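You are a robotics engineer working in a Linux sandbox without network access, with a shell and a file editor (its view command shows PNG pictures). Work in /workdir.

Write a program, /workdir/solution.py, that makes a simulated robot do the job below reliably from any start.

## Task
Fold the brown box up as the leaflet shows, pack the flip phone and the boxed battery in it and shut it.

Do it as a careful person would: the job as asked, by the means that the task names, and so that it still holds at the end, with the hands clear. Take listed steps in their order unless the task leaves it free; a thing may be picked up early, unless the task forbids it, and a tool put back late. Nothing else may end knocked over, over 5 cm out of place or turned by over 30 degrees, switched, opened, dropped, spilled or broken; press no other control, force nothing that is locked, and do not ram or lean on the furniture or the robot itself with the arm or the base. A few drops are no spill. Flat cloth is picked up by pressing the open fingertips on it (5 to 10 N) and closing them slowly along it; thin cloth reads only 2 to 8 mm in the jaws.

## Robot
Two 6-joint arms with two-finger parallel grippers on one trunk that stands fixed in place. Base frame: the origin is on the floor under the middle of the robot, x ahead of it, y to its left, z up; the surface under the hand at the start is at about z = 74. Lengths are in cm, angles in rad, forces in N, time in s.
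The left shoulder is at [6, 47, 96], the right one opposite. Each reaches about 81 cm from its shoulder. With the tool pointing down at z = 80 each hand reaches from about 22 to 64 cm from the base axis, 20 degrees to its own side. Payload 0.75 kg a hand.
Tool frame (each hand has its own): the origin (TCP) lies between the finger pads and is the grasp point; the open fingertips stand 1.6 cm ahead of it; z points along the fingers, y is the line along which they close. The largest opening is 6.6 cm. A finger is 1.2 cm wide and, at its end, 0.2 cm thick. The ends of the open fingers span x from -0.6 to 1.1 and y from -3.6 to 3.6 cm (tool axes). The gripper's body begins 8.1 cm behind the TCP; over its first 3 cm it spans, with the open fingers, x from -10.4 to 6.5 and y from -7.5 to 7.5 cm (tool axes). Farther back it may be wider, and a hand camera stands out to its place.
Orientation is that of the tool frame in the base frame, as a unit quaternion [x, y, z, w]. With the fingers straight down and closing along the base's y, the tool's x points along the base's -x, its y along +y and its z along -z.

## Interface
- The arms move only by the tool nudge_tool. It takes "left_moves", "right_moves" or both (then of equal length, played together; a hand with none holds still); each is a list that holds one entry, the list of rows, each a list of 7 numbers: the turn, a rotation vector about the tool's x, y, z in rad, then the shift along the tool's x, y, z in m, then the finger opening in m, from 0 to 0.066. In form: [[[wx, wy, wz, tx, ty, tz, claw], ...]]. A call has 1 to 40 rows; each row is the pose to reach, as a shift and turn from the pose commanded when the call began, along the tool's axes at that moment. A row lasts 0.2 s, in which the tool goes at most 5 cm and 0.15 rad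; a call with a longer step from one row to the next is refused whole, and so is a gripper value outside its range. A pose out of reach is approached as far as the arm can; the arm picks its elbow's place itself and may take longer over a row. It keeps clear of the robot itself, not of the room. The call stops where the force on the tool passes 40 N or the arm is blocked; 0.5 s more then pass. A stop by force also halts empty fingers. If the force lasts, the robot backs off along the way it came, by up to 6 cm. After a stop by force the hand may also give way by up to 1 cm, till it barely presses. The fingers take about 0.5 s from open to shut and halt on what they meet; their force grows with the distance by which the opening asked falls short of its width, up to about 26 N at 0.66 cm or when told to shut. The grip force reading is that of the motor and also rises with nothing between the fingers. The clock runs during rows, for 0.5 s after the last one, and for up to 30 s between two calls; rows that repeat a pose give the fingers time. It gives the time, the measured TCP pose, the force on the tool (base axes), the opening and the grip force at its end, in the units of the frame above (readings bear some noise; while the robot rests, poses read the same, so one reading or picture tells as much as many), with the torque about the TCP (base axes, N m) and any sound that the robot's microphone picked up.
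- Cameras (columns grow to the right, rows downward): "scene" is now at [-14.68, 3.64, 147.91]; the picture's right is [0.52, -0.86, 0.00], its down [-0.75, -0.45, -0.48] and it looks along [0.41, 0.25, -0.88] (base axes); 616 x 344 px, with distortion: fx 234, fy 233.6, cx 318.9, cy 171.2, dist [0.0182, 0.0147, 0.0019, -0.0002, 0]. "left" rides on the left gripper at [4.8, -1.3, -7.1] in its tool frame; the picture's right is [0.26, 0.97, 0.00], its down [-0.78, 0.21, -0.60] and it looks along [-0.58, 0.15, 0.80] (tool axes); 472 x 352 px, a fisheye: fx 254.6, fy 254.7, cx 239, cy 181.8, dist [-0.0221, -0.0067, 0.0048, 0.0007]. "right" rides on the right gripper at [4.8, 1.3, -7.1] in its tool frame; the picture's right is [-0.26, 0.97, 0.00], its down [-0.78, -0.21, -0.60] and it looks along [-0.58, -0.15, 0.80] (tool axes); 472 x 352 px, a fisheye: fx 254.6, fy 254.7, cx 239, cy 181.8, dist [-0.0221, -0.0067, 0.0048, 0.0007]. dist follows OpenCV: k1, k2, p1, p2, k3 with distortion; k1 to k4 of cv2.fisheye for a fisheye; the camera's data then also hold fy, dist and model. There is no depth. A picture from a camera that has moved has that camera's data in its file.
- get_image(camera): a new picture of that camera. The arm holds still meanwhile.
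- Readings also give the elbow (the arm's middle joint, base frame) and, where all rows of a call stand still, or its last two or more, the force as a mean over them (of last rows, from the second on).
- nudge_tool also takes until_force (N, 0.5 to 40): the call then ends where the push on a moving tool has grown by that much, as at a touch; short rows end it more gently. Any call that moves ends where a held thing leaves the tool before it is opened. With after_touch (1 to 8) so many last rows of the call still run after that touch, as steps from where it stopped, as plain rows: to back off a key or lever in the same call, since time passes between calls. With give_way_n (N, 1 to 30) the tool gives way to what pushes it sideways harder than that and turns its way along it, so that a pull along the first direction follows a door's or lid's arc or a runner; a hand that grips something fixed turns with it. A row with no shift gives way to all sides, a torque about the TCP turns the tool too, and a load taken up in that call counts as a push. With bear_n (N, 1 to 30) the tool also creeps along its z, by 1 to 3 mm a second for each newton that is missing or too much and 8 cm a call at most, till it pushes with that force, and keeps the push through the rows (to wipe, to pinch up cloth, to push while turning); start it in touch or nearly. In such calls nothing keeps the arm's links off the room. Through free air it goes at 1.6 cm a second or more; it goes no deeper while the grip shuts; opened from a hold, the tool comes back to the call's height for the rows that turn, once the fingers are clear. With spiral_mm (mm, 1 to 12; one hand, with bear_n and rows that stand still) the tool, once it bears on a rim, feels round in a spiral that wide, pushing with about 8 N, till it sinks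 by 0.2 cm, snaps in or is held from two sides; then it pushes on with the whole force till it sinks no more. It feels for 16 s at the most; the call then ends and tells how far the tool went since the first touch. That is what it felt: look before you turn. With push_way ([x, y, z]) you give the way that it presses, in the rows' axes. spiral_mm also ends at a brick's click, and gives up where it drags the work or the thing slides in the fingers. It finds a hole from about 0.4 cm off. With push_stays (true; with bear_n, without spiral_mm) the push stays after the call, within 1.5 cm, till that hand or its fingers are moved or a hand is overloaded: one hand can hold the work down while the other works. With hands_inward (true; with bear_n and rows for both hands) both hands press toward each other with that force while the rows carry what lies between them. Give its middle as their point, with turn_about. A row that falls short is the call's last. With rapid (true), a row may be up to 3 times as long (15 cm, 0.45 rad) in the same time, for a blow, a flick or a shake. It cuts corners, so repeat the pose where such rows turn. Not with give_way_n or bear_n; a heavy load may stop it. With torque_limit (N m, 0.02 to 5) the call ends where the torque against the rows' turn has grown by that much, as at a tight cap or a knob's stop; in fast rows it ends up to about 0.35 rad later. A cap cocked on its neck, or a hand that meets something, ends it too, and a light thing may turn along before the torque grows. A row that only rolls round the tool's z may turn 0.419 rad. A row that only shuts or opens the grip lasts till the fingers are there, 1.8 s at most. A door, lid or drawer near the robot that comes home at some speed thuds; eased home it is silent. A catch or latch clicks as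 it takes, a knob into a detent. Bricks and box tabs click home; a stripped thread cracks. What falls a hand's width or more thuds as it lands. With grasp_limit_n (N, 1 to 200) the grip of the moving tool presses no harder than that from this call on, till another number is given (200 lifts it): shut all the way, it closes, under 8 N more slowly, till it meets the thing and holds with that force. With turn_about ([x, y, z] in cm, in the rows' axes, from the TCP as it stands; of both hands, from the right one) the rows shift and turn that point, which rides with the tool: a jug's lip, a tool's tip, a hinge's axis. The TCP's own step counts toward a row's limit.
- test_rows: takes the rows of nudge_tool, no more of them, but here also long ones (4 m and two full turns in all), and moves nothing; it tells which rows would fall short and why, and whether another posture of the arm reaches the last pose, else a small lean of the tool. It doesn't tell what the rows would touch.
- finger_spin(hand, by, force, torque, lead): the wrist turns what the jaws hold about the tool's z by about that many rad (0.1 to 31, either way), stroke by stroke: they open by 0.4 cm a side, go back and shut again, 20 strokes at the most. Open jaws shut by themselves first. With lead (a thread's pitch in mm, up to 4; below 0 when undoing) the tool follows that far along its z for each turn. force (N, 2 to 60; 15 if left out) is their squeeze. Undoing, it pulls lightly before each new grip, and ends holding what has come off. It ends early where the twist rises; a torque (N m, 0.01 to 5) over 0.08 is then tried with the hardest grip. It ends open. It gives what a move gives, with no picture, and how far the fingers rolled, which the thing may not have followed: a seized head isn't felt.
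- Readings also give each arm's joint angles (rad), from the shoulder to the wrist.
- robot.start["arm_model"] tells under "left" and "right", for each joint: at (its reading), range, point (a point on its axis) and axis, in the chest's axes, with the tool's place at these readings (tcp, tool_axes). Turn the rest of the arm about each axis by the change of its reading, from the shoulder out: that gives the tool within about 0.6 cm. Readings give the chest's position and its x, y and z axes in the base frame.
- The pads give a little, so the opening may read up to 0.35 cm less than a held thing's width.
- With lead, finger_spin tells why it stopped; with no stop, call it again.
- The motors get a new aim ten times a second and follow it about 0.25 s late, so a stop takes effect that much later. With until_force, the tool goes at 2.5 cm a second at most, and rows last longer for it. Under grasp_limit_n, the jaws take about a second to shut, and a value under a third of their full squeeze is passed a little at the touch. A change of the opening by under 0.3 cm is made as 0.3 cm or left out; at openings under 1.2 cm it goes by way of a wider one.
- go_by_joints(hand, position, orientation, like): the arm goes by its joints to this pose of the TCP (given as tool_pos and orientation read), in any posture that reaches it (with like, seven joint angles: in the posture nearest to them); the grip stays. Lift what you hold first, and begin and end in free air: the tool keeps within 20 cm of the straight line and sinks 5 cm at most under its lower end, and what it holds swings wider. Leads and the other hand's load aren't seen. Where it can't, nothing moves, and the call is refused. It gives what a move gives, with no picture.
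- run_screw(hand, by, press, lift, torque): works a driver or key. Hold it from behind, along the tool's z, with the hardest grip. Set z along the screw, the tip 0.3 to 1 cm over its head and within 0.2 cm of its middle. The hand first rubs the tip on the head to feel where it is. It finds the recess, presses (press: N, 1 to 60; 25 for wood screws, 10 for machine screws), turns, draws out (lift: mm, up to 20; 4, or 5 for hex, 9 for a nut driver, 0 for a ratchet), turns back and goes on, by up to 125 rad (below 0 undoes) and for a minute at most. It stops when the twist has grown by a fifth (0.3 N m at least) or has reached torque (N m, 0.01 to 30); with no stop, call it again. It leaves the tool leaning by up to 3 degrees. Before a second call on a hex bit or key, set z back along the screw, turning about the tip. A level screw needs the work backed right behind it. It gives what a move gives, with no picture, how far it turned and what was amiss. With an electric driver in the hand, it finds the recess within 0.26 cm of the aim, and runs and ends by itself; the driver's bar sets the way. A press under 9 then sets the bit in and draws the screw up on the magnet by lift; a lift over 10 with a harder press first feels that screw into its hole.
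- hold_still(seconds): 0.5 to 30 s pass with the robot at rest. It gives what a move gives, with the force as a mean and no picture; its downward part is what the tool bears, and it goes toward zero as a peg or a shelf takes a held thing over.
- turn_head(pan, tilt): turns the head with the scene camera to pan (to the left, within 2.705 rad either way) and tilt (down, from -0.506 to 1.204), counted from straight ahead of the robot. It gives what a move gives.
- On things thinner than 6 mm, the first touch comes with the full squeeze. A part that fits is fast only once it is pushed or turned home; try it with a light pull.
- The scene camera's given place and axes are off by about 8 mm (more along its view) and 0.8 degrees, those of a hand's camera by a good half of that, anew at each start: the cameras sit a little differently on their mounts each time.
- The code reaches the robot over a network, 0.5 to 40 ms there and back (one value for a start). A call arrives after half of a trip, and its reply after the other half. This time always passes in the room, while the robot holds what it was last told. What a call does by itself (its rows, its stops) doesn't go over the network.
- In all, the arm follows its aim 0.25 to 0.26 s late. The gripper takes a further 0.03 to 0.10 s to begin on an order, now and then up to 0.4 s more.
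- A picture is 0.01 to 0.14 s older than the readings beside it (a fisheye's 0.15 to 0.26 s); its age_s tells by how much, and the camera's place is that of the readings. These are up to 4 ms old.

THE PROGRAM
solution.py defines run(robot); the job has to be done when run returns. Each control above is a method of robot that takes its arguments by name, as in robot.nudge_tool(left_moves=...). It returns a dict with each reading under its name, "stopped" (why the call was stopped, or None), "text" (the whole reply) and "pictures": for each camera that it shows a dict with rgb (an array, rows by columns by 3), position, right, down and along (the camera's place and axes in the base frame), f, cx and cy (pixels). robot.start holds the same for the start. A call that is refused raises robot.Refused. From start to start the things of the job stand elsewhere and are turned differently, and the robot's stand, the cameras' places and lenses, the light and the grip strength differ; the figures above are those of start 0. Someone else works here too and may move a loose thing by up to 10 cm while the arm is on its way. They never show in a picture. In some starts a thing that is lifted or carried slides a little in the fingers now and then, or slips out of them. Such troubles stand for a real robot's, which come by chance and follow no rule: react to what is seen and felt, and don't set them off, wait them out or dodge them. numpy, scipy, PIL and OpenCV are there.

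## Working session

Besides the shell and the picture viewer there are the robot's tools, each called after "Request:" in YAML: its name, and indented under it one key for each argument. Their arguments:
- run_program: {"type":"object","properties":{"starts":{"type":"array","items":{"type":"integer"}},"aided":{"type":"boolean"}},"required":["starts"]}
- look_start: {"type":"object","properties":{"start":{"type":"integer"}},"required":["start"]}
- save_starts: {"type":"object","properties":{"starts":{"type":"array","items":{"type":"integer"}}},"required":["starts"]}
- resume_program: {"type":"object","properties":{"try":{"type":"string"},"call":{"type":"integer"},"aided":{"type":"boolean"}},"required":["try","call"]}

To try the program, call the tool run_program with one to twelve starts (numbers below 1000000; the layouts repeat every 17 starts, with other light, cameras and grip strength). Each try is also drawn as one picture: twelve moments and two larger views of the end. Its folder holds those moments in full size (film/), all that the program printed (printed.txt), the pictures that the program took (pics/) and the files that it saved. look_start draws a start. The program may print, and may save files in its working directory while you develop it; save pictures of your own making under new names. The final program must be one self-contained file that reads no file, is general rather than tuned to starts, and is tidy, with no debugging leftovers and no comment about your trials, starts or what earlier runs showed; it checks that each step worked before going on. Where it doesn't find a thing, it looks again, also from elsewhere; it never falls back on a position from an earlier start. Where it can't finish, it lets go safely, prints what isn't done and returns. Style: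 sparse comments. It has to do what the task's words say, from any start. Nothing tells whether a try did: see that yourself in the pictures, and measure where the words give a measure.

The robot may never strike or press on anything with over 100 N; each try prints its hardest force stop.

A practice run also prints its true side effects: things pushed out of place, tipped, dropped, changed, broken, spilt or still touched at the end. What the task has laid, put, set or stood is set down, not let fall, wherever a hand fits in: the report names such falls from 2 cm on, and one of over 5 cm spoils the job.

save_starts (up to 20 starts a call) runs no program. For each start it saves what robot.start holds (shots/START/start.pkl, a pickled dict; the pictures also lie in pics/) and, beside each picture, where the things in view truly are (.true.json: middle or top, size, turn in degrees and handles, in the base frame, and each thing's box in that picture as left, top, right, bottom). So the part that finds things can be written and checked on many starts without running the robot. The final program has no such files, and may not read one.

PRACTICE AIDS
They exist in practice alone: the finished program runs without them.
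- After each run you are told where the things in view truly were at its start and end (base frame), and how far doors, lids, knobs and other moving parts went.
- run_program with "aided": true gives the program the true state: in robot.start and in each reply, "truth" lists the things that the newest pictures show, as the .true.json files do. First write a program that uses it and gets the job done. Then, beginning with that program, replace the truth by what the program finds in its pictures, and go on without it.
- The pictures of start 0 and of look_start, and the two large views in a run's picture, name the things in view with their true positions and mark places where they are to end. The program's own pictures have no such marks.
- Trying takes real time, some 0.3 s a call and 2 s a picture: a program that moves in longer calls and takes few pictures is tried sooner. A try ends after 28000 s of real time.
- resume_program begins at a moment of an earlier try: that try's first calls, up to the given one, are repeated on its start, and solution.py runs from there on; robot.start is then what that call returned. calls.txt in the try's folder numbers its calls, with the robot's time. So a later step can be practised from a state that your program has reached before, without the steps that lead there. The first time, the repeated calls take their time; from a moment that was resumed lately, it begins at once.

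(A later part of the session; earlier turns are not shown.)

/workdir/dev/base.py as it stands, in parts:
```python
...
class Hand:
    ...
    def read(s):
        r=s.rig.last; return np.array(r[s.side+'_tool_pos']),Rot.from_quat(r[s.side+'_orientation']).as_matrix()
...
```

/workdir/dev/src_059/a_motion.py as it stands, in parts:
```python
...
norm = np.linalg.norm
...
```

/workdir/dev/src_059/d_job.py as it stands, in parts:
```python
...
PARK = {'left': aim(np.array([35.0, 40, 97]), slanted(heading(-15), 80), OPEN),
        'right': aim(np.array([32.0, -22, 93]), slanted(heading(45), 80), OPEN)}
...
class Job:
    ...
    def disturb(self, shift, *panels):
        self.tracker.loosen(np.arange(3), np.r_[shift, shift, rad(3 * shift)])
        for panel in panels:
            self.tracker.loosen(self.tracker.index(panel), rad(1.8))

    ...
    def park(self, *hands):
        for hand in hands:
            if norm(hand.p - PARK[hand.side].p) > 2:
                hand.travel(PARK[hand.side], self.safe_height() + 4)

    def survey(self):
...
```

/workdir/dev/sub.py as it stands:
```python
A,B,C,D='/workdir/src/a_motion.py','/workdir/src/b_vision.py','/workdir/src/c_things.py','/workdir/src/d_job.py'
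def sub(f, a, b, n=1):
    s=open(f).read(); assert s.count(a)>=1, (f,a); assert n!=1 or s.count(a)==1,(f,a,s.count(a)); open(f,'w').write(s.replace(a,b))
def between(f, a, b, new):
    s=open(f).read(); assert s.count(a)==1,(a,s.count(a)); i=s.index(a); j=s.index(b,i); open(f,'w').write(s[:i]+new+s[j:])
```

View /tmp/a.png

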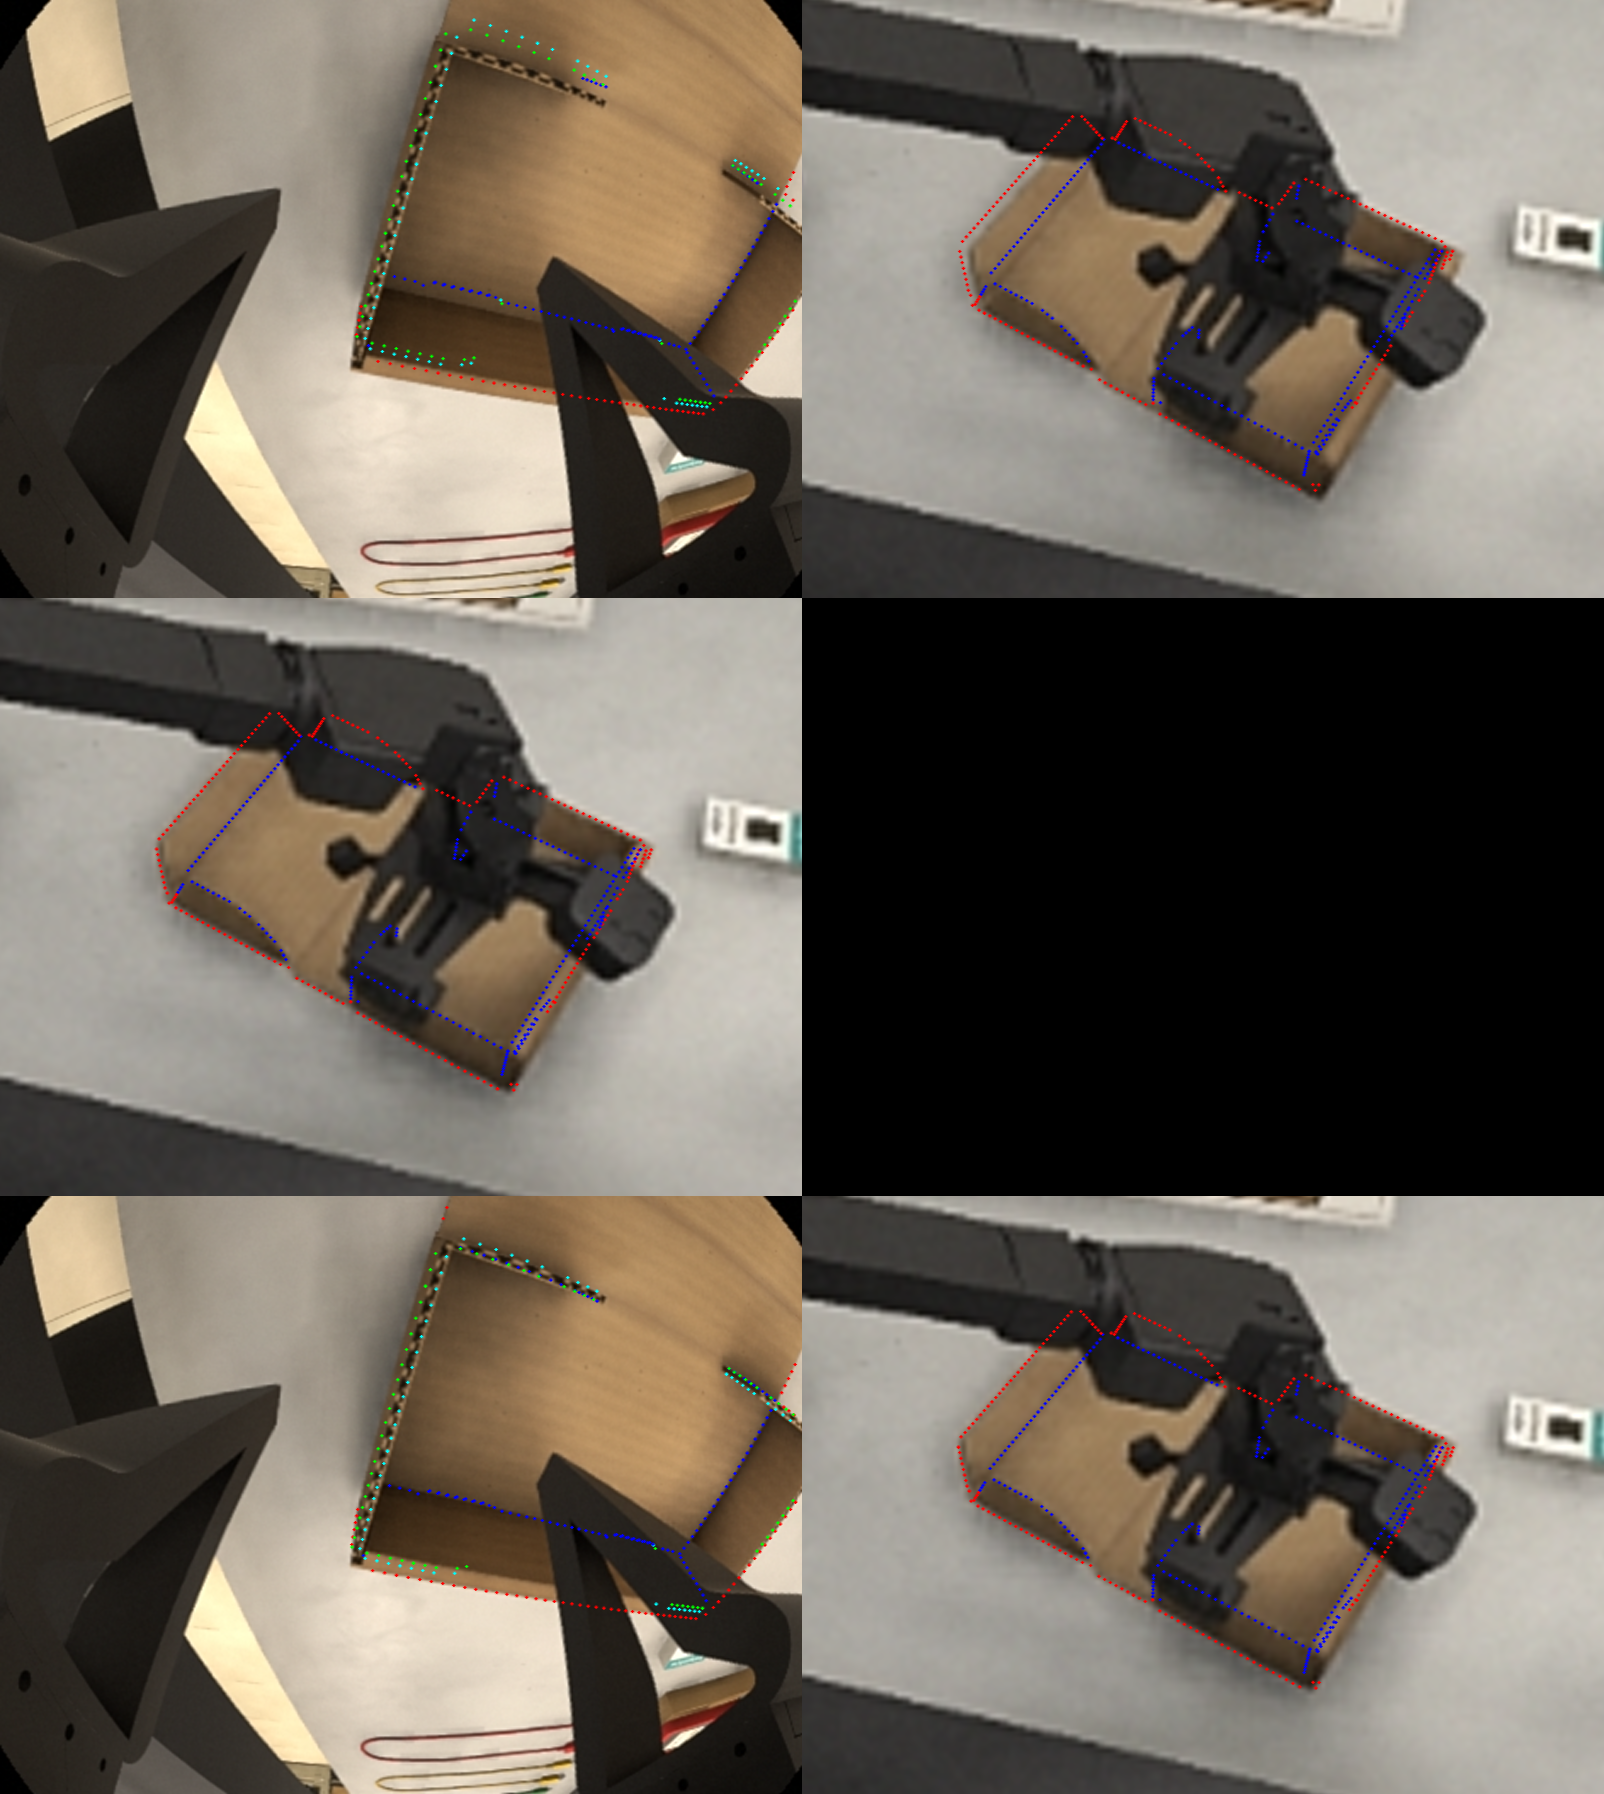

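```bash
cd /workdir && cat > /tmp/e.py <<'EOF'
exec(open('/workdir/dev/sub.py').read())
sub(D,'''        for hand in hands:
            if norm(hand.p - PARK''','''        for hand in hands:
            if hand.push.any():
                self.disturb(0.5)
            if norm(hand.p - PARK''')
EOF
python3 /tmp/e.py; cat src/b_vision.py; awk 'length>120 {print FILENAME": "FNR": "length}' src/*.py; grep -l "slipped" runs/*/out.txt | tail; grep -h "held thing left" runs/05[3-9]*/out.txt | wc -l
```

```text
# ---------------------------------------------------------------- the blank

CARD = 0.28


def mirrored(points):
    return [(u, -v) for u, v in points[::-1]]


def both_halves(points):
    return points + mirrored(points)


def blank_panels():
    """Name: parent, a point of the crease, the way from the crease into the panel, outline."""
    panels = {
        'base': (None, (0, 0), (1, 0), both_halves([(-5.65, 9.15), (5.65, 9.15)])),
        'front wall': ('base', (-5.65, 0), (-1, 0), both_halves([(-9.98, 9.28), (-5.65, 9.28)])),
        'wall top': ('front wall', (-9.98, 0), (-1, 0), both_halves([(-10.62, 8.9), (-9.98, 8.9)])),
        'inner wall': ('wall top', (-10.62, 0), (-1, 0), both_halves(
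            [(-14.69, 3.4), (-14.99, 3.45), (-14.99, 6.8), (-14.69, 6.85), (-14.69, 8.62), (-10.62, 8.87)])),
        'back wall': ('base', (5.65, 0), (1, 0), both_halves([(5.65, 9.13), (9.99, 9.13)])),
        'lid': ('back wall', (9.99, 0), (1, 0), both_halves([(9.99, 8.73), (20.33, 8.73)])),
        'lid flap': ('lid', (20.33, 0), (1, 0), both_halves([(20.33, 8.24), (23.83, 7.06)]))}
    for hand, s in ('left', 1), ('right', -1):
        for name, parent, crease, way, outline in (
                ('side', 'base', (0, 9.15), (0, 1), [(-5.38, 9.15), (-5.38, 13.45), (5.38, 13.45), (5.38, 9.15)]),
                ('front ear', hand + ' side', (-5.38, 11.3), (-1, 0),
                 [(-5.38, 9.42), (-10.87, 9.42), (-10.87, 12.26), (-8.86, 13.26), (-5.38, 13.26)]),
                ('back ear', hand + ' side', (5.38, 11.3), (1, 0),
                 [(5.38, 13.26), (8.38, 13.26), (10.39, 12.26), (10.39, 9.42), (5.38, 9.42)]),
                ('lid wing', 'lid', (15, 8.73), (0, 1),
                 [(10.55, 8.73), (11.3, 10.2), (13.1, 11.62), (14.6, 12.22), (18.3, 12.22), (19.67, 8.73)])):
            panels[f'{hand} {name}'] = (parent, (crease[0], s * crease[1]), (way[0], s * way[1]),
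                                        outline if s > 0 else mirrored(outline))
    return panels


class Blank:
    """The card as a tree of rigid panels, with sample points along its cut edges and creases."""
    GRID, SPACING = 20, 0.45

    def __init__(self):
        panels = blank_panels()
        self.names = list(panels)
        self.parent = np.array([self.names.index(p[0] or 'base') for p in panels.values()])
        self.crease = np.array([(*p[1], 0.0) for p in panels.values()])
        self.axis = np.cross([(*p[2], 0.0) for p in panels.values()], UP)
        self.carries = np.eye(len(panels))
        for k in range(1, len(panels)):
            self.carries[k] += self.carries[self.parent[k]]
        slot = [(-5.21, 3.21), (-4.73, 3.21), (-4.73, 6.87), (-5.21, 6.87)]
        outlines = [(k, k, p[3]) for k, p in enumerate(panels.values())] + [(0, -1, slot), (0, -1, mirrored(slot))]
        self.map = np.full((44 * self.GRID, 32 * self.GRID), -1, np.int16)
        for _, label, outline in outlines:
            corners = ((np.array(outline) + (18, 16)) * self.GRID - 0.5)[:, ::-1]
            cv2.fillPoly(self.map, [np.round(corners * 16).astype(np.int32)], label, shift=4)
        samples = []
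        for k, _, outline in outlines:
            for a, b in zip(outline, outline[1:] + outline[:1]):
                a, b = np.array([*a, 0.0]), np.array([*b, 0.0])
                count, along = int(norm(b - a) / self.SPACING), unit(b - a)
                for f in (np.arange(count) + 1) / (count + 1):
                    point, out = a + f * (b - a), np.cross(UP, along)
                    beyond = self.panel_at(*(point + 0.12 * out)[:2])
                    if beyond < 0 or (k and beyond == self.parent[k]):
                        samples.append((point, along, out, k, beyond < 0))
        self.point, self.along, self.out, self.panel, self.cut = map(np.array, zip(*samples))

    def close_hem(self):
        """The seated hem hides the slots, the front ears and the inner wall's cut edges."""
        names = np.array(self.names)[self.panel]
        slot = (names == 'base') & (abs(self.point[:, 1]) < 8)
        keep = ~(np.char.endswith(names, 'front ear') | self.cut & (slot | (names == 'inner wall')))
        self.point, self.along, self.out, self.panel, self.cut = (
            a[keep] for a in (self.point, self.along, self.out, self.panel, self.cut))

    def panel_at(self, u, v):
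        row = np.clip((u + 18) * self.GRID, 0, self.map.shape[0] - 1).astype(int)
        return self.map[row, np.clip((v + 16) * self.GRID, 0, self.map.shape[1] - 1).astype(int)]

    def place(self, shape):
        """Poses of the panels for x, y, heading and the crease angles (rad)."""
        R, t = np.empty((len(self.names), 3, 3)), np.empty((len(self.names), 3))
        R[0], t[0] = rot(UP * shape[2]), (shape[0], shape[1], TABLE + CARD / 2)
        for k in range(1, len(R)):
            up = self.parent[k]
            R[k] = R[up] @ rot(self.axis[k] * shape[2 + k])
            t[k] = t[up] + (R[up] - R[k]) @ self.crease[k]
        return R, t

    def cast(self, R, t, eye, rays):
        """Distance to the first panel on each ray (inf for none) and that panel."""
        origin, rays = np.einsum('kji,kj->ki', R, eye - t)[:, None], rays @ R
        slope = np.where(abs(rays[..., 2]) < 1e-6, 1e-6, rays[..., 2])
        best = np.full(slope.shape, np.inf)
        for z in -CARD / 2, 0, CARD / 2:
            reach = (z - origin[..., 2]) / slope
            label = self.panel_at(origin[..., 0] + reach * rays[..., 0], origin[..., 1] + reach * rays[..., 1])
            best = np.where((label == np.arange(len(R))[:, None]) & (reach > 0), np.minimum(best, reach), best)
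        return best.min(0), best.argmin(0)

    def edges(self, R, t, eye, focal):
        """The edges seen from a point: places, directions, outward ways, panels and kinds."""
        own = R[self.panel]
        point, along, out = (np.einsum('nij,nj->ni', own, a) for a in (self.point, self.along, self.out))
        point, face, other = point + t[self.panel], own[:, :, 2], R[self.parent[self.panel], :, 2]
        far = norm(point - eye, axis=1)
        ray = (point - eye) / far[:, None]
        side = np.cross(ray, along)
        broad = norm(side, axis=1) > 0.2
        side = unit(side + 1e-9) * np.where(dot(side, out) < 0, -1, 1)[:, None]
        lean, bend = dot(face, side), dot(face, other)
        hollow = ~self.cut & (dot(face, ray) < 0) & (dot(other, ray) < 0)
        ridge = ~self.cut & (dot(face, ray) * dot(other, ray) < 0)
        band = self.cut & (dot(out, ray) < -0.1) & (abs(lean) * CARD * focal / far > 1.5)
        across = face * np.sign(lean)[:, None] * CARD / 2
        corner = (face + other) * (CARD / 2 / np.maximum(1 + bend, 0.4))[:, None]
        outer = point + np.where(self.cut[:, None], across, np.where(hollow[:, None], corner, side * CARD / 2))
        pick = np.r_[np.flatnonzero(broad & (self.cut | ridge | hollow & (bend < 0.9))), np.flatnonzero(broad & band)]
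        second = np.arange(len(pick)) >= len(pick) - (broad & band).sum()
        point = np.where(second[:, None], (point - across)[pick], outer[pick])
        far, side = far[pick], side[pick]
        aside = side * (2.5 * far / focal)[:, None]
        reach, behind = self.cast(R, t, eye, unit(np.vstack([point - aside, point + aside]) - eye))
        inside, outside, behind = reach[:len(pick)], reach[len(pick):], behind[len(pick):]
        slack = 0.45 + 5 * far / focal
        kind = np.select([second, np.isinf(outside), band[pick]], [INTO_CUT, OUTLINE, OUT_OF_CUT], SHADE)
        flush = (kind == SHADE) & (abs(dot(R[behind, :, 2], face[pick])) > 0.9)
        seen = (inside > far - slack) & (outside > far - slack) & ~flush
        return point[seen], along[pick][seen], side[seen], self.panel[pick][seen], kind[seen]


OUTLINE, SHADE, INTO_CUT, OUT_OF_CUT, FINGER = range(5)


def dot(a, b):
    return (a * b).sum(-1)


def finger_edges(gap):
    points, alongs, outs = [], [], []
    for s in 1, -1:
        for a, b, count, out in (((0.74, 0.23, 1.6), (1.58, 1.87, -2.4), 16, (1, 1, 0)),
                                 ((0.74, 0, 1.6), (-0.23, 0, 1.6), 5, (0, -1, 1)),
                                 ((-0.23, 0, 1.6), (-1.63, 0.36, -2.4), 16, (-1, -1, 0))):
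            a, b = ((np.array(p) + [0, gap / 2, 0]) * [1, s, 1] for p in (a, b))
            points += list(np.linspace(a, b, count + 2)[1:-1])
            alongs += [unit(b - a)] * count
            outs += [np.multiply(out, [1, s, 1])] * count
    return np.array(points), np.array(alongs), np.array(outs)


# ---------------------------------------------------------------- pictures

def ramp(x, low, high):
    return np.clip((x - low) / (high - low), 0, 1)


def table_cast(rgb):
    """Colour of the light grey that fills much of every picture, as logs of R/G and B/G."""
    pixels = rgb[::3, ::3].reshape(-1, 3) + 8.0
    tint = np.log(pixels[:, ::2] / pixels[:, 1:2])
    grey = (abs(tint[:, 0] - tint[:, 1]) < 0.33) & (pixels.max(1) < 258)
    return np.median(tint[grey & (pixels[:, 1] >= np.percentile(pixels[grey, 1], 60))], 0)


class View:
    """A picture with its colour classes and the arm's reading at that moment."""

    def __init__(self, picture, cast, hand=None):
        self.picture, self.hand, self.focal = picture, hand, picture['f']
        self.eye = np.array(picture['position'], float)
        self.axes = ortho(np.column_stack([picture[k] for k in ('right', 'down', 'along')]))
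        if hand:
            p, R = hand.read_pose()
            self.eye, self.axes = R.T @ (self.eye - p), R.T @ self.axes
            self.q, self.way, self.gap = hand.read_joints(), hand.way, hand.width()
        rgb = cv2.GaussianBlur(picture['rgb'].astype(np.float32), (0, 0), 0.6)
        rgb /= np.exp([cast[0], 0, cast[1]]).astype(np.float32)
        level = np.percentile(rgb[..., 1], 85)
        rgb = rgb / level + 0.04
        red, blue = np.log(rgb[..., 0] / rgb[..., 1]), np.log(rgb[..., 2] / rgb[..., 1])
        light = rgb.mean(2)
        self.brown = ramp(red - blue, 0.14, 0.26) * ramp(-blue, 0.03, 0.1) * ramp(red + blue, 0.45, 0.3)
        self.purple = ramp(np.minimum(red, blue), 0.12, 0.3)
        self.teal = ramp(-red, 0.12, 0.3) * ramp(abs(blue), 0.3, 0.2)
        self.dark = ramp(light, 0.65, 0.45) * (1 - self.brown) * (1 - self.purple) * (1 - self.teal)
        size = 5 if hand else 3
        solid = ((light < 0.45) & (red - blue < 0.25) | (self.purple > 0.5)).astype(np.uint8)
        self.hidden = cv2.dilate(cv2.morphologyEx(solid, cv2.MORPH_OPEN, np.ones((size, size))), np.ones((3, 3)))
        self.layers = np.dstack([rgb, self.brown]).astype(np.float32)
        self.hidden = self.hidden.astype(np.float32)

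    def project(self, points, eye, axes):
        x, y, z = np.moveaxis((points - eye) @ axes, -1, 0)
        c, k = self.picture, self.picture['dist']
        if c['model'] == 'fisheye':
            r = np.hypot(x, y) + 1e-12
            angle = np.arctan2(r, z)
            scale = angle * np.polyval([k[3], k[2], k[1], k[0], 1], np.minimum(angle, 1.3) ** 2) / r
            x, y = x * scale, y * scale
        else:
            a, b = x / np.maximum(z, 1), y / np.maximum(z, 1)
            r2 = np.minimum(a * a + b * b, 4)
            scale = np.polyval([k[4], k[1], k[0], 1], r2)
            x, y = (a * scale + 2 * k[2] * a * b + k[3] * (r2 + 2 * a * a),
                    b * scale + 2 * k[3] * a * b + k[2] * (r2 + 2 * b * b))
        return np.stack([c['f'] * x + c['cx'], c['fy'] * y + c['cy']], -1)

    @staticmethod
    def sample(image, pixels, border=0):
        return cv2.remap(image, pixels.astype(np.float32), None, cv2.INTER_LINEAR, borderValue=border)

    def strengths(self, pixels, normals, kind, reach):
        """Edge strength (1 is a sure edge) at half-pixel steps across each edge, and where it can be seen."""
        steps = np.arange(-int(2 * reach) - 8, int(2 * reach) + 9) / 2
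        line = pixels[:, None] + steps[:, None] * normals[:, None]
        aside = normals[:, None, ::-1] * [1.5, -1.5]
        layers = sum(self.sample(self.layers, line + k * aside) for k in (-1, 0, 1)) / 3
        hidden = self.sample(self.hidden, line, 1)

        def at(values, shift):
            return values[:, 8 + shift:values.shape[1] - 8 + shift]

        rgb, brown = layers[..., :3], layers[..., 3]
        light = np.log(rgb.mean(2) + 0.1)
        rise = at(light, 1) - at(light, -1)
        card = np.maximum(at(brown, -4), at(brown, -8))
        outline = norm(at(rgb, 1) - at(rgb, -1), axis=2) / 0.07 * card * (1 - at(brown, 4))
        inner = card * np.maximum(at(brown, 4), at(brown, 8))
        kind = kind[:, None]
        strength = np.select([kind == OUTLINE, kind == SHADE, kind == INTO_CUT, kind == OUT_OF_CUT],
                             [outline, abs(rise) / 0.06 * inner, -rise / 0.08 * card, rise / 0.08 * inner],
                             rise / 0.2 * at(hidden, -3))
        free = (np.maximum(at(hidden, -4), at(hidden, 4)) < 0.1) | (kind == FINGER)
        return steps[8:-8], np.maximum(strength, 0) * free, free


# ---------------------------------------------------------------- tracking

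SHAPE, HEAD = slice(0, 17), slice(17, 23)
ARM = {'left': 23, 'right': 47}
OFFSET, LOCAL, BACKLASH, MOUNT = (np.arange(6) + k for k in (0, 6, 12, 18))
LOCAL_SPREAD = rad([0.15, 0.15, 0.25, 0.35, 0.3, 0.45])

Edges = namedtuple('Edges', 'pixels normals scale panel kind jacobian')


def twists(axes, points):
    return np.hstack([np.cross(points, axes), axes])


def slides(axes):
    return np.hstack([axes, 0 * axes])


class Tracker:
    """An iterated Kalman filter on picture edges: box pose, creases, camera mounts and joint errors."""

    def __init__(self):
        self.blank = Blank()
        spread = np.r_[2, 2, rad(6), rad([0.3] * 14), [0.7] * 3, rad([0.8] * 3)]
        arm = np.r_[rad([1.5, 0.7, 0.9, 2.5, 2.5, 3]), LOCAL_SPREAD, rad([0.1, 0.08, 0.1, 0.2, 0.15, 0.35]),
                    [0.5] * 3, rad([0.35] * 3)]
        self.P = np.diag(np.r_[spread, arm, arm] ** 2)
        self.x = np.zeros(len(self.P))
        for first in ARM.values():
            self.x[first + BACKLASH] = rad([0.2, 0.12, 0.18, 0.35, 0.15, 0.85])
        self.last_joints, self.finger_looks, self.found = {}, {'left': 0, 'right': 0}, False

    def index(self, panel):
        return 2 + self.blank.names.index(panel)

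    def assume(self, index, value, spread):
        self.x[index] = value
        self.P[index, :] = self.P[:, index] = 0
        self.P[index, index] = np.square(spread)

    def loosen(self, index, spread):
        self.P[index, index] += np.square(spread)

    def arm_errors(self, side, x=None):
        x = self.x if x is None else x
        return x[ARM[side] + OFFSET] + x[ARM[side] + LOCAL], x[ARM[side] + BACKLASH]

    def arm_moved(self, view):
        side = view.hand.side
        kept = 0.85 * np.exp(-norm(view.q - self.last_joints.get(side, view.q)) ** 2)
        index = ARM[side] + LOCAL
        self.x[index] *= kept
        self.P[index, :] *= kept
        self.P[:, index] *= kept
        self.loosen(index, LOCAL_SPREAD * np.sqrt(1 - kept ** 2))
        self.last_joints[side] = view.q

    def camera(self, view, x):
        """The camera's place and axes, how each state moves it, and the tool's pose."""
        moves = np.zeros((len(x), 6))
        if not view.hand:
            eye, axes = view.eye + x[HEAD][:3], rot(x[HEAD][3:]) @ view.axes
            moves[HEAD] = np.vstack([slides(np.eye(3)), twists(np.eye(3), eye)])
            return eye, axes, moves, None
        first = ARM[view.hand.side]
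        offset, backlash = self.arm_errors(view.hand.side, x)
        p, R, points, joint_axes = view.hand.chain.forward(view.q + offset - backlash * view.way)
        mount = x[first + MOUNT]
        eye = p + R @ (view.eye + mount[:3])
        moves[first + OFFSET] = moves[first + LOCAL] = twists(joint_axes, points)
        moves[first + BACKLASH] = -moves[first + OFFSET] * view.way[:, None]
        moves[first + MOUNT] = np.vstack([slides(R.T), twists(R.T, eye)])
        return eye, R @ rot(mount[3:]) @ view.axes, moves, (p, R)

    def edges(self, view, x, fingers=False):
        eye, axes, moves, tool = self.camera(view, x)
        blank = self.blank
        R, t = blank.place(x[SHAPE])
        if fingers:
            point, along, out = (a @ tool[1].T for a in finger_edges(view.gap))
            point, panel, kind = point + tool[0], np.zeros(len(point), int), np.full(len(point), FINGER)
            side = unit(np.cross(point - eye, along))
            side *= np.sign(dot(side, out))[:, None]
            moves[np.setdiff1d(np.arange(len(x)), ARM[view.hand.side] + MOUNT)] = 0
        else:
            point, along, side, panel, kind = blank.edges(R, t, eye, view.focal)
        pixels = view.project(point, eye, axes)
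        normals = unit(view.project(point + 0.01 * along, eye, axes) - pixels)[:, ::-1] * [1, -1]
        scale = dot(view.project(point + 0.01 * side, eye, axes) - pixels, normals) / 0.01
        normals, scale = normals * np.sign(scale)[:, None], abs(scale)
        wrench = np.hstack([side, np.cross(point, side)]) * scale[:, None]
        jacobian = -wrench @ moves.T
        if not fingers:
            creases = twists(np.einsum('kij,kj->ki', R, blank.axis), np.einsum('kij,kj->ki', R, blank.crease) + t)
            jacobian[:, :3] = wrench @ np.vstack([slides(np.eye(3)[:2]), twists(UP, t[0])]).T
            jacobian[:, 3:17] = (wrench @ creases.T * blank.carries[panel])[:, 1:]
        inside = ((pixels > 3) & (pixels < np.array(view.hidden.shape[::-1]) - 4)).all(1)
        return Edges(*(a[inside] for a in (pixels, normals, scale, panel, kind, jacobian)))

    def measure(self, view, x, reach, skip, fingers=False):
        """Rows of a weighted least-squares problem from the edges found within so many pixels."""
        e = self.edges(view, x, fingers)
        use = ~skip[e.panel] & ((e.kind == OUTLINE) | (e.kind == FINGER) | (reach <= 4))
        if not use.any():
            return np.zeros((0, len(x))), np.zeros(0)
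        e = Edges(*(a[use] for a in e))
        steps, strength, free = view.strengths(e.pixels, e.normals, e.kind, reach)
        best = (np.sqrt(strength) * np.exp(-0.5 * (steps / reach) ** 2)).argmax(1)
        near = abs(steps - steps[best, None]) < 1.6
        peak = (strength * near).max(1)
        shares = np.maximum(strength - 0.6 * peak[:, None], 0) * near + 1e-9
        miss = dot(shares, steps) / shares.sum(1)
        found = (peak > 0.6) & (abs(miss) < reach - 0.5) & (free.mean(1) > 0.6)
        spread = np.hypot(0.3, np.select([fingers, e.kind == OUTLINE], [0.01, 0.04], 0.08) * e.scale)
        weight = np.sqrt(0.15 / (1 + (miss / np.maximum(1.5 * spread, reach / 4)) ** 2)) / np.hypot(spread, reach / 8)
        return (e.jacobian * weight[:, None])[found], (miss * weight)[found]

    def refine(self, views, x, reaches, skip):
        prior = np.linalg.inv(self.P)
        for reach in reaches:
            rows = [self.measure(v, x, reach if v.hand else min(reach, max(2.5, reach / 3)), skip) for v in views]
            rows += [self.measure(v, x, reach, skip, True) for v in views
                     if v.hand and v.gap > 6 and self.finger_looks[v.hand.side] < 4]
            J, miss = (np.concatenate(a) for a in zip(*rows))
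            information = prior + J.T @ J
            x = x + np.linalg.solve(information, J.T @ miss - prior @ (x - self.x))
        return x, np.linalg.inv(information)

    def support(self, view, x):
        """For each edge that should show: its panel, its kind and how well the picture bears it out (0 to 1)."""
        e = self.edges(view, x)
        if not len(e.kind):
            return e.panel, e.kind, np.zeros(0)
        steps, strength, free = view.strengths(e.pixels, e.normals, e.kind, 3)
        slack = np.hypot(1.0, 0.07 * e.scale)[:, None]
        fit = (np.minimum(strength, 1) * np.exp(-0.5 * (steps / slack) ** 2)).max(1)
        seen = free[:, 4:-4].all(1)
        return e.panel[seen], e.kind[seen], fit[seen]

    def evidence(self, views, x, skip):
        total = 0
        for view in views:
            panel, kind, fit = self.support(view, x)
            total += np.where(kind == OUTLINE, fit - 0.5, 0.5 * (fit - 0.4)) @ ~skip[panel] * (1 if view.hand else 0.4)
        return total

    def sweep(self, views, x, index, skip):
        spread = np.sqrt(self.P[index, index])
        angles = self.x[index] + np.arange(-3 * spread, 3 * spread, rad(2.5))
        scores = []
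        for angle in angles[((angles > rad(-14)) | (self.x[index] < 0)) & (angles < rad(110))]:
            x[index] = angle
            scores.append((self.evidence(views, x, skip) - ((angle - self.x[index]) / spread) ** 2, angle))
        x[index] = max(scores)[1]

    def fit(self, views):
        """The new state, its covariance and the share of the outline that fits."""
        loose = np.sqrt(np.diag(self.P))[2:17] > rad(3)
        loose[0] = False
        skip = self.blank.carries @ loose > 0
        reach = 4
        for view in views:
            e = self.edges(view, self.x)
            J = e.jacobian[~skip[e.panel]]
            if len(J):
                reach = max(reach, 2.5 * np.sqrt(np.median(dot(J @ self.P, J))) * (1 if view.hand else 3))
        reach = min(reach, 40)
        x, P = self.refine(views, self.x, [*np.geomspace(reach, 4, int(3 * np.log(reach / 4)) + 2), 3], skip)
        for k in list(np.flatnonzero(loose)) * min(loose.sum(), 2):
            loose[k] = False
            self.sweep(views, x, 2 + k, self.blank.carries @ loose > 0)
        x, P = self.refine(views, x, [4, 3, 2.5], np.zeros_like(skip))
        shares = []
        for view in views:
            _, kind, fit = self.support(view, x)
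            fit = fit[kind == OUTLINE]
            shares.append(fit.mean() if len(fit) >= 12 else np.nan)
        return x, (P + P.T) / 2, shares

    def accept(self, views, x, P):
        self.x, self.P, self.found = x, P, True
        for view in views:
            if view.hand:
                self.finger_looks[view.hand.side] += view.gap > 6

    def top_view(self, view, image, centre, size, height, per_cm):
        """The image as it lies on a level plane; rows run along x and columns along y."""
        x, y = (np.arange(-s / 2, s / 2, 1 / per_cm) + c for c, s in zip(centre, size))
        points = np.stack([*np.meshgrid(x, y, indexing='ij'), np.full((len(x), len(y)), height)], -1)
        return view.sample(image, view.project(points, *self.camera(view, self.x)[:2])), points

    def search(self, view):
        """Find the box anywhere on the table by its brown outline. Gives x, y, heading and the share that fits."""
        seen = 1 - view.hidden
        brown, points = self.top_view(view, view.brown * seen, (40, 15), (110, 140), TABLE, 2)
        bare = self.top_view(view, (1 - view.brown) * seen, (40, 15), (110, 140), TABLE, 2)[0]
        eye, middle = self.camera(view, self.x)[0], points[110, 140]
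        patch = points[110 - 56:110 + 57, 140 - 56:140 + 57]
        rays, shape, best = unit(patch - eye).reshape(-1, 3), self.x[SHAPE].copy(), (-np.inf,)
        for angle in np.arange(-90, 180, 4):
            shape[:3] = *middle[:2], rad(angle)
            mask = np.isfinite(self.blank.cast(*self.blank.place(shape), eye, rays)[0])
            mask = mask.reshape(patch.shape[:2]).astype(np.float32)
            ring = cv2.dilate(mask, np.ones((9, 9))) - mask
            score = (cv2.matchTemplate(brown - 2 * bare, mask, cv2.TM_CCORR)
                     - 2 * cv2.matchTemplate(brown, ring, cv2.TM_CCORR)) / mask.sum()
            i, j = np.unravel_index(score.argmax(), score.shape)
            best = max(best, (score[i, j], *points[i + 56, j + 56, :2], rad(angle)))
        return np.array(best[1:]), best[0]


src/a_motion.py: 272: 121
src/d_job.py: 17: 121
src/d_job.py: 138: 122
src/d_job.py: 182: 127
src/d_job.py: 183: 124
src/d_job.py: 205: 124
src/d_job.py: 847: 123
40
```

```bash
cd /workdir && python3 - <<'EOF'
import glob,re,collections
c=collections.Counter()
for f in sorted(glob.glob('runs/0[45]*/out.txt')):
    L=open(f).read().split('\n')
    for i,l in enumerate(L):
        if 'held thing left' in l and l.startswith('   !'):
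            nx=next((m for m in L[i+1:i+6] if m.startswith('#')),'')
            fn=re.findall(r'([a-z_]+):\d+',nx); c[fn[-1] if fn else '?']+=1
            if fn and fn[-1] not in('bend',): print(f.split('/')[1],l[:60],'|',nx[:150])
print(c)
EOF
grep -h "check_grip" runs/05[349]*/out.txt | grep SIGHT | sed -E 's/.*check_grip:[0-9]+ //' | awk '{print}' | cut -c1-90 | head -50
```

```text
042_start2    ! #376 stopped in row 3 (right hand): the held thing left | #377 fold_front:1340/roll_hem:1308 r [-4.4  0.1  4.7] e [-0.2  0.1 -0.3] g1.77 F [2. 4. 1.] fw=81 wt=44 iw=66
042_start2    ! #383 stopped in row 2 (right hand): the held thing left | #385 fold_front:1342/seat_hem:1314 r [-3.3 -0.   0.9] e [ 0.2 -0.  -0.3] g2.24 F [ 8. 13. -4.] fw=90 iw=119 box[38.   2.9 85. ]
042_start2    ! #384 stopped in row 2 (right hand): the held thing left | #385 fold_front:1342/seat_hem:1314 r [-3.3 -0.   0.9] e [ 0.2 -0.  -0.3] g2.24 F [ 8. 13. -4.] fw=90 iw=119 box[38.   2.9 85. ]
042_start2    ! #386 stopped in row 3 (right hand): the held thing left | #388 fold_front:1342/seat_hem:1314 r [-4.1 -0.1  1. ] e [ 0.  -0.1 -0.2] g1.46 F [ 3.  6. -4.] rs=87 rfe=90 wt=48 iw=122 ls=87 lfe=90 TILT1
042_start2    ! #387 stopped in row 2 (right hand): the held thing left | #388 fold_front:1342/seat_hem:1314 r [-4.1 -0.1  1. ] e [ 0.  -0.1 -0.2] g1.46 F [ 3.  6. -4.] rs=87 rfe=90 wt=48 iw=122 ls=87 lfe=90 TILT1
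043_start2    ! #431 stopped in row 3 (right hand): the held thing left | #432 fold_front:1348/roll_hem:1316 r [-3.7 -0.1  4.4] e [-0.5 -0.1 -0.5] g2.92 F [ 5.  6. -0.] rs=88 rfe=89 fw=81 wt=82 iw=23 ls=88 lfe=89 box[38.1  3
043_start2    ! #433 stopped in row 3 (right hand): the held thing left | #434 fold_front:1348/roll_hem:1316 r [-4.6 -0.1  4.8] e [-0.4 -0.1 -0.2] g1.84 F [5. 6. 2.] fw=80 wt=72 iw=18 ls=90 box[38.2  3.6 86. ]
043_start2    ! #440 stopped in row 2 (right hand): the held thing left | #442 fold_front:1350/seat_hem:1322 r [-3.2 -0.5  1.8] e [ 0.3 -0.5  0.6] g2.14 F [ 7. 11.  1.] iw=58
043_start2    ! #441 stopped in row 3 (right hand): the held thing left | #442 fold_front:1350/seat_hem:1322 r [-3.2 -0.5  1.8] e [ 0.3 -0.5  0.6] g2.14 F [ 7. 11.  1.] iw=58
043_start4    ! #370 stopped in row 3 (right hand): the held thing left | #371 fold_front:1348/roll_hem:1316 r [-4.5  0.2  4.5] e [-0.3  0.2 -0.5] g1.78 F [2. 4. 2.] fw=81 wt=90 iw=15 box[37.6  3.9 88. ]
043_start4    ! #373 stopped in row 3 (right hand): the held thing left | #374 fold_front:1348/roll_hem:1316 r [-4.4  0.1  3.6] e [-0.2  0.1 -0.3] g1.71 F [2. 5. 7.] ls=91 rfe=90 fw=88 wt=96 iw=46 box[37.6  3.5 88. ]
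043_start4    ! #375 stopped in row 4 (right hand): the held thing left | #376 fold_front:1348/roll_hem:1316 r [-4.5 -0.   3.1] e [-0.3 -0.   0.1] g1.47 F [ -7. -10.  14.] wt=98 iw=58
043_start4    ! #379 stopped in row 3 (right hand): the held thing left | #380 fold_front:1350/seat_hem:1322 r [-3.4 -0.3  1.3] e [ 0.1 -0.3  0.1] g2.20 F [ 8. 12. -1.] iw=62 box[37.8  3.7 87. ]
043_start4    ! #599 stopped in row 7 (left hand): the held thing left  | #599 pack_things:1524/pack:1503/carry:1459 l [33.2 -1.5  3.8] e [0. 0. 0.] g0.00 F [ 1. -0.  0.] 
043_start7    ! #396 stopped in row 3 (right hand): the held thing left | #397 fold_front:1348/roll_hem:1316 r [-3.6  0.3  4.1] e [-0.5  0.3 -0.8] g2.95 F [-0.  2.  0.] rfe=89 wt=94 iw=17 fw=86 box[37.6  2.9 85. ]
043_start7    ! #398 stopped in row 3 (right hand): the held thing left | #399 fold_front:1348/roll_hem:1316 r [-4.7 -0.3  4.8] e [-0.6 -0.3 -0.3] g1.92 F [2. 3. 1.] wt=52 iw=10 fw=50 lfe=87 box[38.1  6.7 87. ]
045_start13    ! #347 stopped in row 3 (right hand): the held thing left | #348 fold_front:1399/seat_hem:1351 r [-4.6  0.8  0.9] e [-0.5  0.8 -0.3] g1.62 F [ 3.  6. -5.] fw=90 wt=70 iw=108 box[37.7  4.1 84. ]
045_start14    ! #377 stopped in row 4 (right hand): the held thing left | #378 fold_front:1399/seat_hem:1351 r [-3.1  0.8  1.2] e [-0.1  0.8 -0.4] g2.67 F [ 7. 10. -4.] rfe=90 iw=52 box[38.5  4.3 86. ]
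045_start14    ! #379 stopped in row 2 (right hand): the held thing left | #380 fold_front:1399/seat_hem:1351 r [-3.1  0.8  1.4] e [0.4 0.8 0.1] g2.08 F [10. 14. -4.] fw=88 wt=93 iw=66 box[38.5  4.9 86. ]
045_start6    ! #369 stopped in row 3 (right hand): the held thing left | #370 fold_front:1399/seat_hem:1351 r [-3.1  0.1  1.2] e [-0.1  0.1 -0.4] g2.70 F [-1. -2. -0.] rfe=91 iw=53 box[37.9  4.7 83. ]
045_start6    ! #371 stopped in row 3 (right hand): the held thing left | #372 fold_front:1399/seat_hem:1351 r [-3.4  0.1  1.2] e [ 0.1  0.1 -0.1] g2.09 F [ 0.  0. -2.] rfe=90 lfe=90 wt=90 fw=88 iw=72 box[37.9  5.1 83. ]
045_start7    ! #383 stopped in row 4 (right hand): the held thing left | #384 fold_front:1399/seat_hem:1351 r [-3.  -0.2  1.3] e [ 0.  -0.2 -0.3] g2.62 F [ 4.  5. -0.] rfe=91 iw=54 lfe=91 box[37.9  4.9 85. ]
051_start20    ! #444 stopped in row 4 (right hand): the held thing left | #445 fold_front:1447/roll_hem:1390 r [-2.8  0.1  1.9] e [-0.1  0.1 -0.2] g2.97 F [ 0. -0.  1.] rfe=90 iw=44
051_start20    ! #447 stopped in row 3 (right hand): the held thing left | #448 fold_front:1448/seat_hem:1399 r [-3.1 -0.1  2.1] e [ 0.4 -0.1  0.8] g2.21 F [ 2.  4. -0.] iw=55 box[37.1  2.8 86. ]
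051_start22    ! #390 stopped in row 3 (right hand): the held thing left | #391 fold_front:1448/seat_hem:1399 r [-3.7  0.2  1. ] e [-0.2  0.2 -0.3] g2.15 F [ 8. 14. -2.] fw=88 wt=91 iw=70
051_start25    ! #415 stopped in row 4 (right hand): the held thing left | #416 fold_front:1448/seat_hem:1399 r [-3.2  0.2  1.3] e [-0.2  0.2 -0.3] g2.76 F [ 7. 11. -4.] rfe=90 iw=54 wt=97 fw=89 lfe=90 box[37.8  2.5 88. ] TIL
051_start25    ! #417 stopped in row 3 (right hand): the held thing left | #418 fold_front:1448/seat_hem:1399 r [-3.3  0.   1.7] e [0.2 0.  0.4] g2.01 F [ 6.  9. -3.] iw=67 wt=92 bw=2 box[37.9  3.  88. ] TILT3
053_start28    ! #397 stopped in row 4 (right hand): the held thing left | #398 fold_front:1452/roll_hem:1395 r [-3.2  0.2  1.3] e [-0.5  0.2 -0.8] g3.02 F [-1. -2.  2.] iw=47 box[37.9  1.9 87. ]
053_start28    ! #400 stopped in row 3 (right hand): the held thing left | #401 fold_front:1453/seat_hem:1404 r [-3.4  0.1  1.9] e [0.1 0.1 0.6] g2.00 F [-1. -1. -2.] bw=2 fw=88 wt=96 iw=62 box[38.   2.6 87. ] TILT2
053_start32    ! #448 stopped in row 4 (right hand): the held thing left | #449 fold_front:1453/seat_hem:1404 r [-3.3 -0.   1.3] e [-0.3 -0.  -0.3] g2.65 F [ 7. 11.  0.] rfe=91 iw=52 box[36.7  2.2 86. ]
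053_start33    ! #375 stopped in row 4 (right hand): the held thing left | #376 fold_front:1452/roll_hem:1395 r [-3.2 -0.   1.3] e [-0.5 -0.  -0.8] g2.94 F [4. 3. 5.] iw=51 lfe=90
053_start33    ! #377 stopped in row 4 (right hand): the held thing left | #378 fold_front:1453/seat_hem:1404 r [-3.4 -0.   1.2] e [-0.4 -0.  -0.4] g2.70 F [ 4.  4. -2.] iw=54 rfe=90
053_start33    ! #379 stopped in row 3 (right hand): the held thing left | #380 fold_front:1453/seat_hem:1404 r [-3.8  0.1  1.3] e [-0.3  0.1 -0. ] g2.33 F [1. 1. 0.] iw=69 wt=89 box[37.3  1.8 86. ]
053_start34    ! #396 stopped in row 3 (right hand): the held thing left | #397 fold_front:1453/seat_hem:1404 r [-3.6  0.1  1.4] e [-0.1  0.1  0.1] g2.27 F [ 1.  3. -4.] wt=86 iw=73 box[37.9  2.1 85. ]
053_start34    ! #398 stopped in row 3 (right hand): the held thing left | #399 fold_front:1453/seat_hem:1404 r [-3.8  0.   2. ] e [0.3 0.  0.8] g1.58 F [ 2.  4. -2.] fw=90 wt=70 iw=106 box[38.1  2.7 86. ]
054_start23    ! #401 stopped in row 4 (right hand): the held thing left | #402 fold_front:1459/seat_hem:1410 r [-3.2  0.3  1.4] e [-0.2  0.3 -0.2] g2.66 F [ 8. 10. -4.] iw=56 box[37.8  2.1 85. ] TILT1
054_start23    ! #403 stopped in row 3 (right hand): the held thing left | #404 fold_front:1459/seat_hem:1410 r [-3.3  0.2  1.7] e [0.2 0.2 0.4] g2.03 F [ 7. 10. -3.] wt=94 iw=66 bw=2 box[37.9  2.4 85. ] TILT3
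054_start25    ! #423 stopped in row 3 (right hand): the held thing left | #424 fold_front:1458/roll_hem:1401 r [-3.4  0.1  0.9] e [-0.7  0.1 -1.2] g2.98 F [ 1. -0.  5.] rfe=90 iw=52
054_start26    ! #399 stopped in row 4 (right hand): the held thing left | #400 fold_front:1459/seat_hem:1410 r [-3.3 -0.2  1.2] e [-0.3 -0.2 -0.4] g2.60 F [ 8. 12. -1.] rfe=90 iw=55 box[37.9  2.6 87. ]
054_start27    ! #403 stopped in row 5 (right hand): the held thing left | #404 fold_front:1458/roll_hem:1399 r [-2.8  0.3  2.4] e [-0.3  0.3 -0.6] g3.29 F [-0. -2.  3.] rfe=92 rs=91 fw=91 wt=98 iw=29 lfe=92 ls=90
054_start27    ! #405 stopped in row 4 (right hand): the held thing left | #406 fold_front:1458/roll_hem:1401 r [-3.   0.2  1.9] e [-0.3  0.2 -0.2] g3.06 F [-1. -4.  5.] iw=40
054_start27    ! #407 stopped in row 4 (right hand): the held thing left | #408 fold_front:1459/seat_hem:1410 r [-3.1  0.2  1.8] e [-0.1  0.2  0.2] g2.72 F [ 7. 10.  1.] rfe=90 iw=47 lfe=90 box[38.1  1.8 86. ]
054_start29    ! #420 stopped in row 4 (right hand): the held thing left | #421 fold_front:1458/roll_hem:1401 r [-2.9  0.1  1.8] e [-0.2  0.1 -0.3] g3.04 F [ -7. -10.   1.] iw=45 rfe=91 box[37.2  2.5 87. ] TILT1
054_start29    ! #423 stopped in row 3 (right hand): the held thing left | #424 fold_front:1459/seat_hem:1410 r [-3.1  0.2  1.6] e [0.4 0.2 0.3] g2.13 F [ 6. 10. -3.] iw=58 box[37.2  3.1 87. ]
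054_start31    ! #415 stopped in row 4 (right hand): the held thing left | #416 fold_front:1459/seat_hem:1410 r [-3.4 -0.1  1.2] e [-0.4 -0.1 -0.4] g2.67 F [10. 12. -1.] iw=54 box[38.3  3.1 87. ]
054_start31    ! #417 stopped in row 3 (right hand): the held thing left | #418 fold_front:1459/seat_hem:1410 r [-3.7  0.1  1.2] e [-0.2  0.1 -0.1] g2.15 F [ 4.  7. -3.] wt=91 iw=68 box[38.2  3.3 87. ]
059_start35    ! #422 stopped in row 4 (right hand): the held thing left | #423 fold_front:1458/seat_hem:1409 r [-3.4  0.1  1.2] e [-0.4  0.1 -0.4] g2.70 F [ 7. 10. -0.] iw=54
059_start35    ! #424 stopped in row 3 (right hand): the held thing left | #425 fold_front:1458/seat_hem:1409 r [-3.6  0.1  1.2] e [-0.1  0.1 -0.1] g2.19 F [ 8. 13. -1.] iw=61 box[38.3  2.  86. ]
059_start36    ! #413 stopped in row 3 (right hand): the held thing left | #414 fold_front:1458/seat_hem:1409 r [-3.7  0.   1.3] e [-0.2  0.   0. ] g2.15 F [ 6.  9. -1.] wt=91 iw=69 box[37.6  1.9 86. ]
059_start39    ! #402 stopped in row 3 (right hand): the held thing left | #403 fold_front:1458/seat_hem:1409 r [-3.4  0.2  1.8] e [0.1 0.2 0.5] g2.11 F [ 9. 12. -4.] wt=92 iw=67 box[37.8  2.6 87. ] TILT2
059_start41    ! #391 stopped in row 3 (right hand): the held thing left | #392 fold_front:1458/seat_hem:1409 r [-3.5 -0.2  1.2] e [-0.5 -0.2 -0.4] g2.66 F [ 9. 12. -1.] rfe=90 iw=54
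Counter({'bend': 49, 'seat_hem': 35, 'roll_hem': 15, 'carry': 1})
boxed battery [42.   3.2 79.4] 90 0.78 err [ 0.21  0.03 -0.24] 0
flip phone [34.4  3.3 79.3] 180 0.64 err [-0.26 -0.21  0.86] -1
boxed battery [42.   2.6 79.6] 90 0.82 err [ 0.98  0.04 -0.02] 2
flip phone [34.5  2.5 79.4] -2 0.86 err [ 1.08 -0.07 -0.11] 0
boxed battery [41.6  2.4 79. ] 88 0.75 err [0.57 0.27 0.03] 1
flip phone [33.8  2.4 79.3] 180 0.72 err [0.19 0.39 0.57] 1
boxed battery [41.8  2.3 79.6] 88 0.74 err [ 0.15  0.16 -0.02] -1
flip phone [34.7  2.4 79.7] 178 0.85 err [0.32 0.25 0.08] 0
boxed battery [41.7  2.1 79.7] 86 0.67 err [0.13 0.17 0.09] -1
flip phone [34.2  2.6 79.1] -2 0.85 err [ 0.13  0.33 -0.12] 1
boxed battery [41.7  2.6 78.8] 90 0.86 err [ 0.51 -0.41 -0.19] 1
flip phone [34.1  2.7 79.3] 0 0.86 err [ 0.5 -0.5 -0.1] 0
boxed battery [42.1  3.  79.6] 268 0.86 err [ 0.17  0.04 -0.16] 0
flip phone [34.2  2.9 79.1] 180 0.77 err [-0.06 -0.21  0.34] 0
boxed battery [42.   3.  79.4] 268 0.85 err [-0.02  0.54 -0.11] 0
flip phone [34.8  2.8 79.7] 184 0.81 err [-0.28  0.43  0.26] 3
boxed battery [41.9  2.9 79.3] 270 0.84 err [ 0.64 -0.35  0.02] 1
flip phone [35.   3.1 79.2] 0 0.84 err [ 0.72 -0.21 -0.06] 0
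boxed battery [42.1  2.8 79.5] 268 0.83 err [ 0.59 -0.01  0.14] 1
flip phone [34.3  2.7 79.2] 180 0.81 err [ 0.24 -0.14  0.12] 0
boxed battery [41.9  2.8 79.5] 268 0.87 err [ 0.08 -0.46 -0.35] 1
flip phone [34.1  3.  79.3] -4 0.88 err [-0.   -0.64 -0.3 ] -2
boxed battery [41.9  2.4 79.5] 86 0.79 err [ 0.    0.49 -0.13] 0
flip phone [34.5  2.7 79.4] 178 0.84 err [-0.11  0.44  0.13] 0
boxed battery [41.8  2.6 79.6] 270 0.82 err [0.57 0.23 0.22] 2
flip phone [34.6  2.7 79.3] 0 0.88 err [ 0.63  0.24 -0.18] 1
boxed battery [41.9  2.6 79.6] 86 0.80 err [ 0.97 -0.29  0.06] -1
flip phone [34.4  2.5 79.6] 0 0.89 err [ 1.12 -0.33 -0.23] 0
boxed battery [41.6  2.5 79. ] 268 0.88 err [ 0.71 -0.39 -0.02] -1
flip phone [34.   2.8 79.8] 180 0.88 err [ 0.84 -0.29 -0.31] 1
boxed battery [42.   2.7 79.7] 88 0.84 err [ 0.19  0.33 -0.03] 0
flip phone [34.3  2.9 79.3] 178 0.88 err [ 0.41  0.3  -0.05] -1
boxed battery [41.8  2.5 79.6] 270 0.81 err [ 0.25 -0.24  0.09] 1
flip phone [34.4  2.3 79.3] 180 0.77 err [ 0.4  -0.09 -0.09] -1
boxed battery [42.1  2.7 79.6] 268 0.87 err [ 0.02 -0.07 -0.23] 0
flip phone [35.   2.8 79.4] 180 0.85 err [ 0.19 -0.2   0.07] -1
boxed battery [41.9  2.1 79.6] 90 0.78 err [ 0.28 -0.22  0.04] 1
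flip phone [34.6  2.3 79.6] 180 0.83 err [0.34 0.   0.12] 1
```

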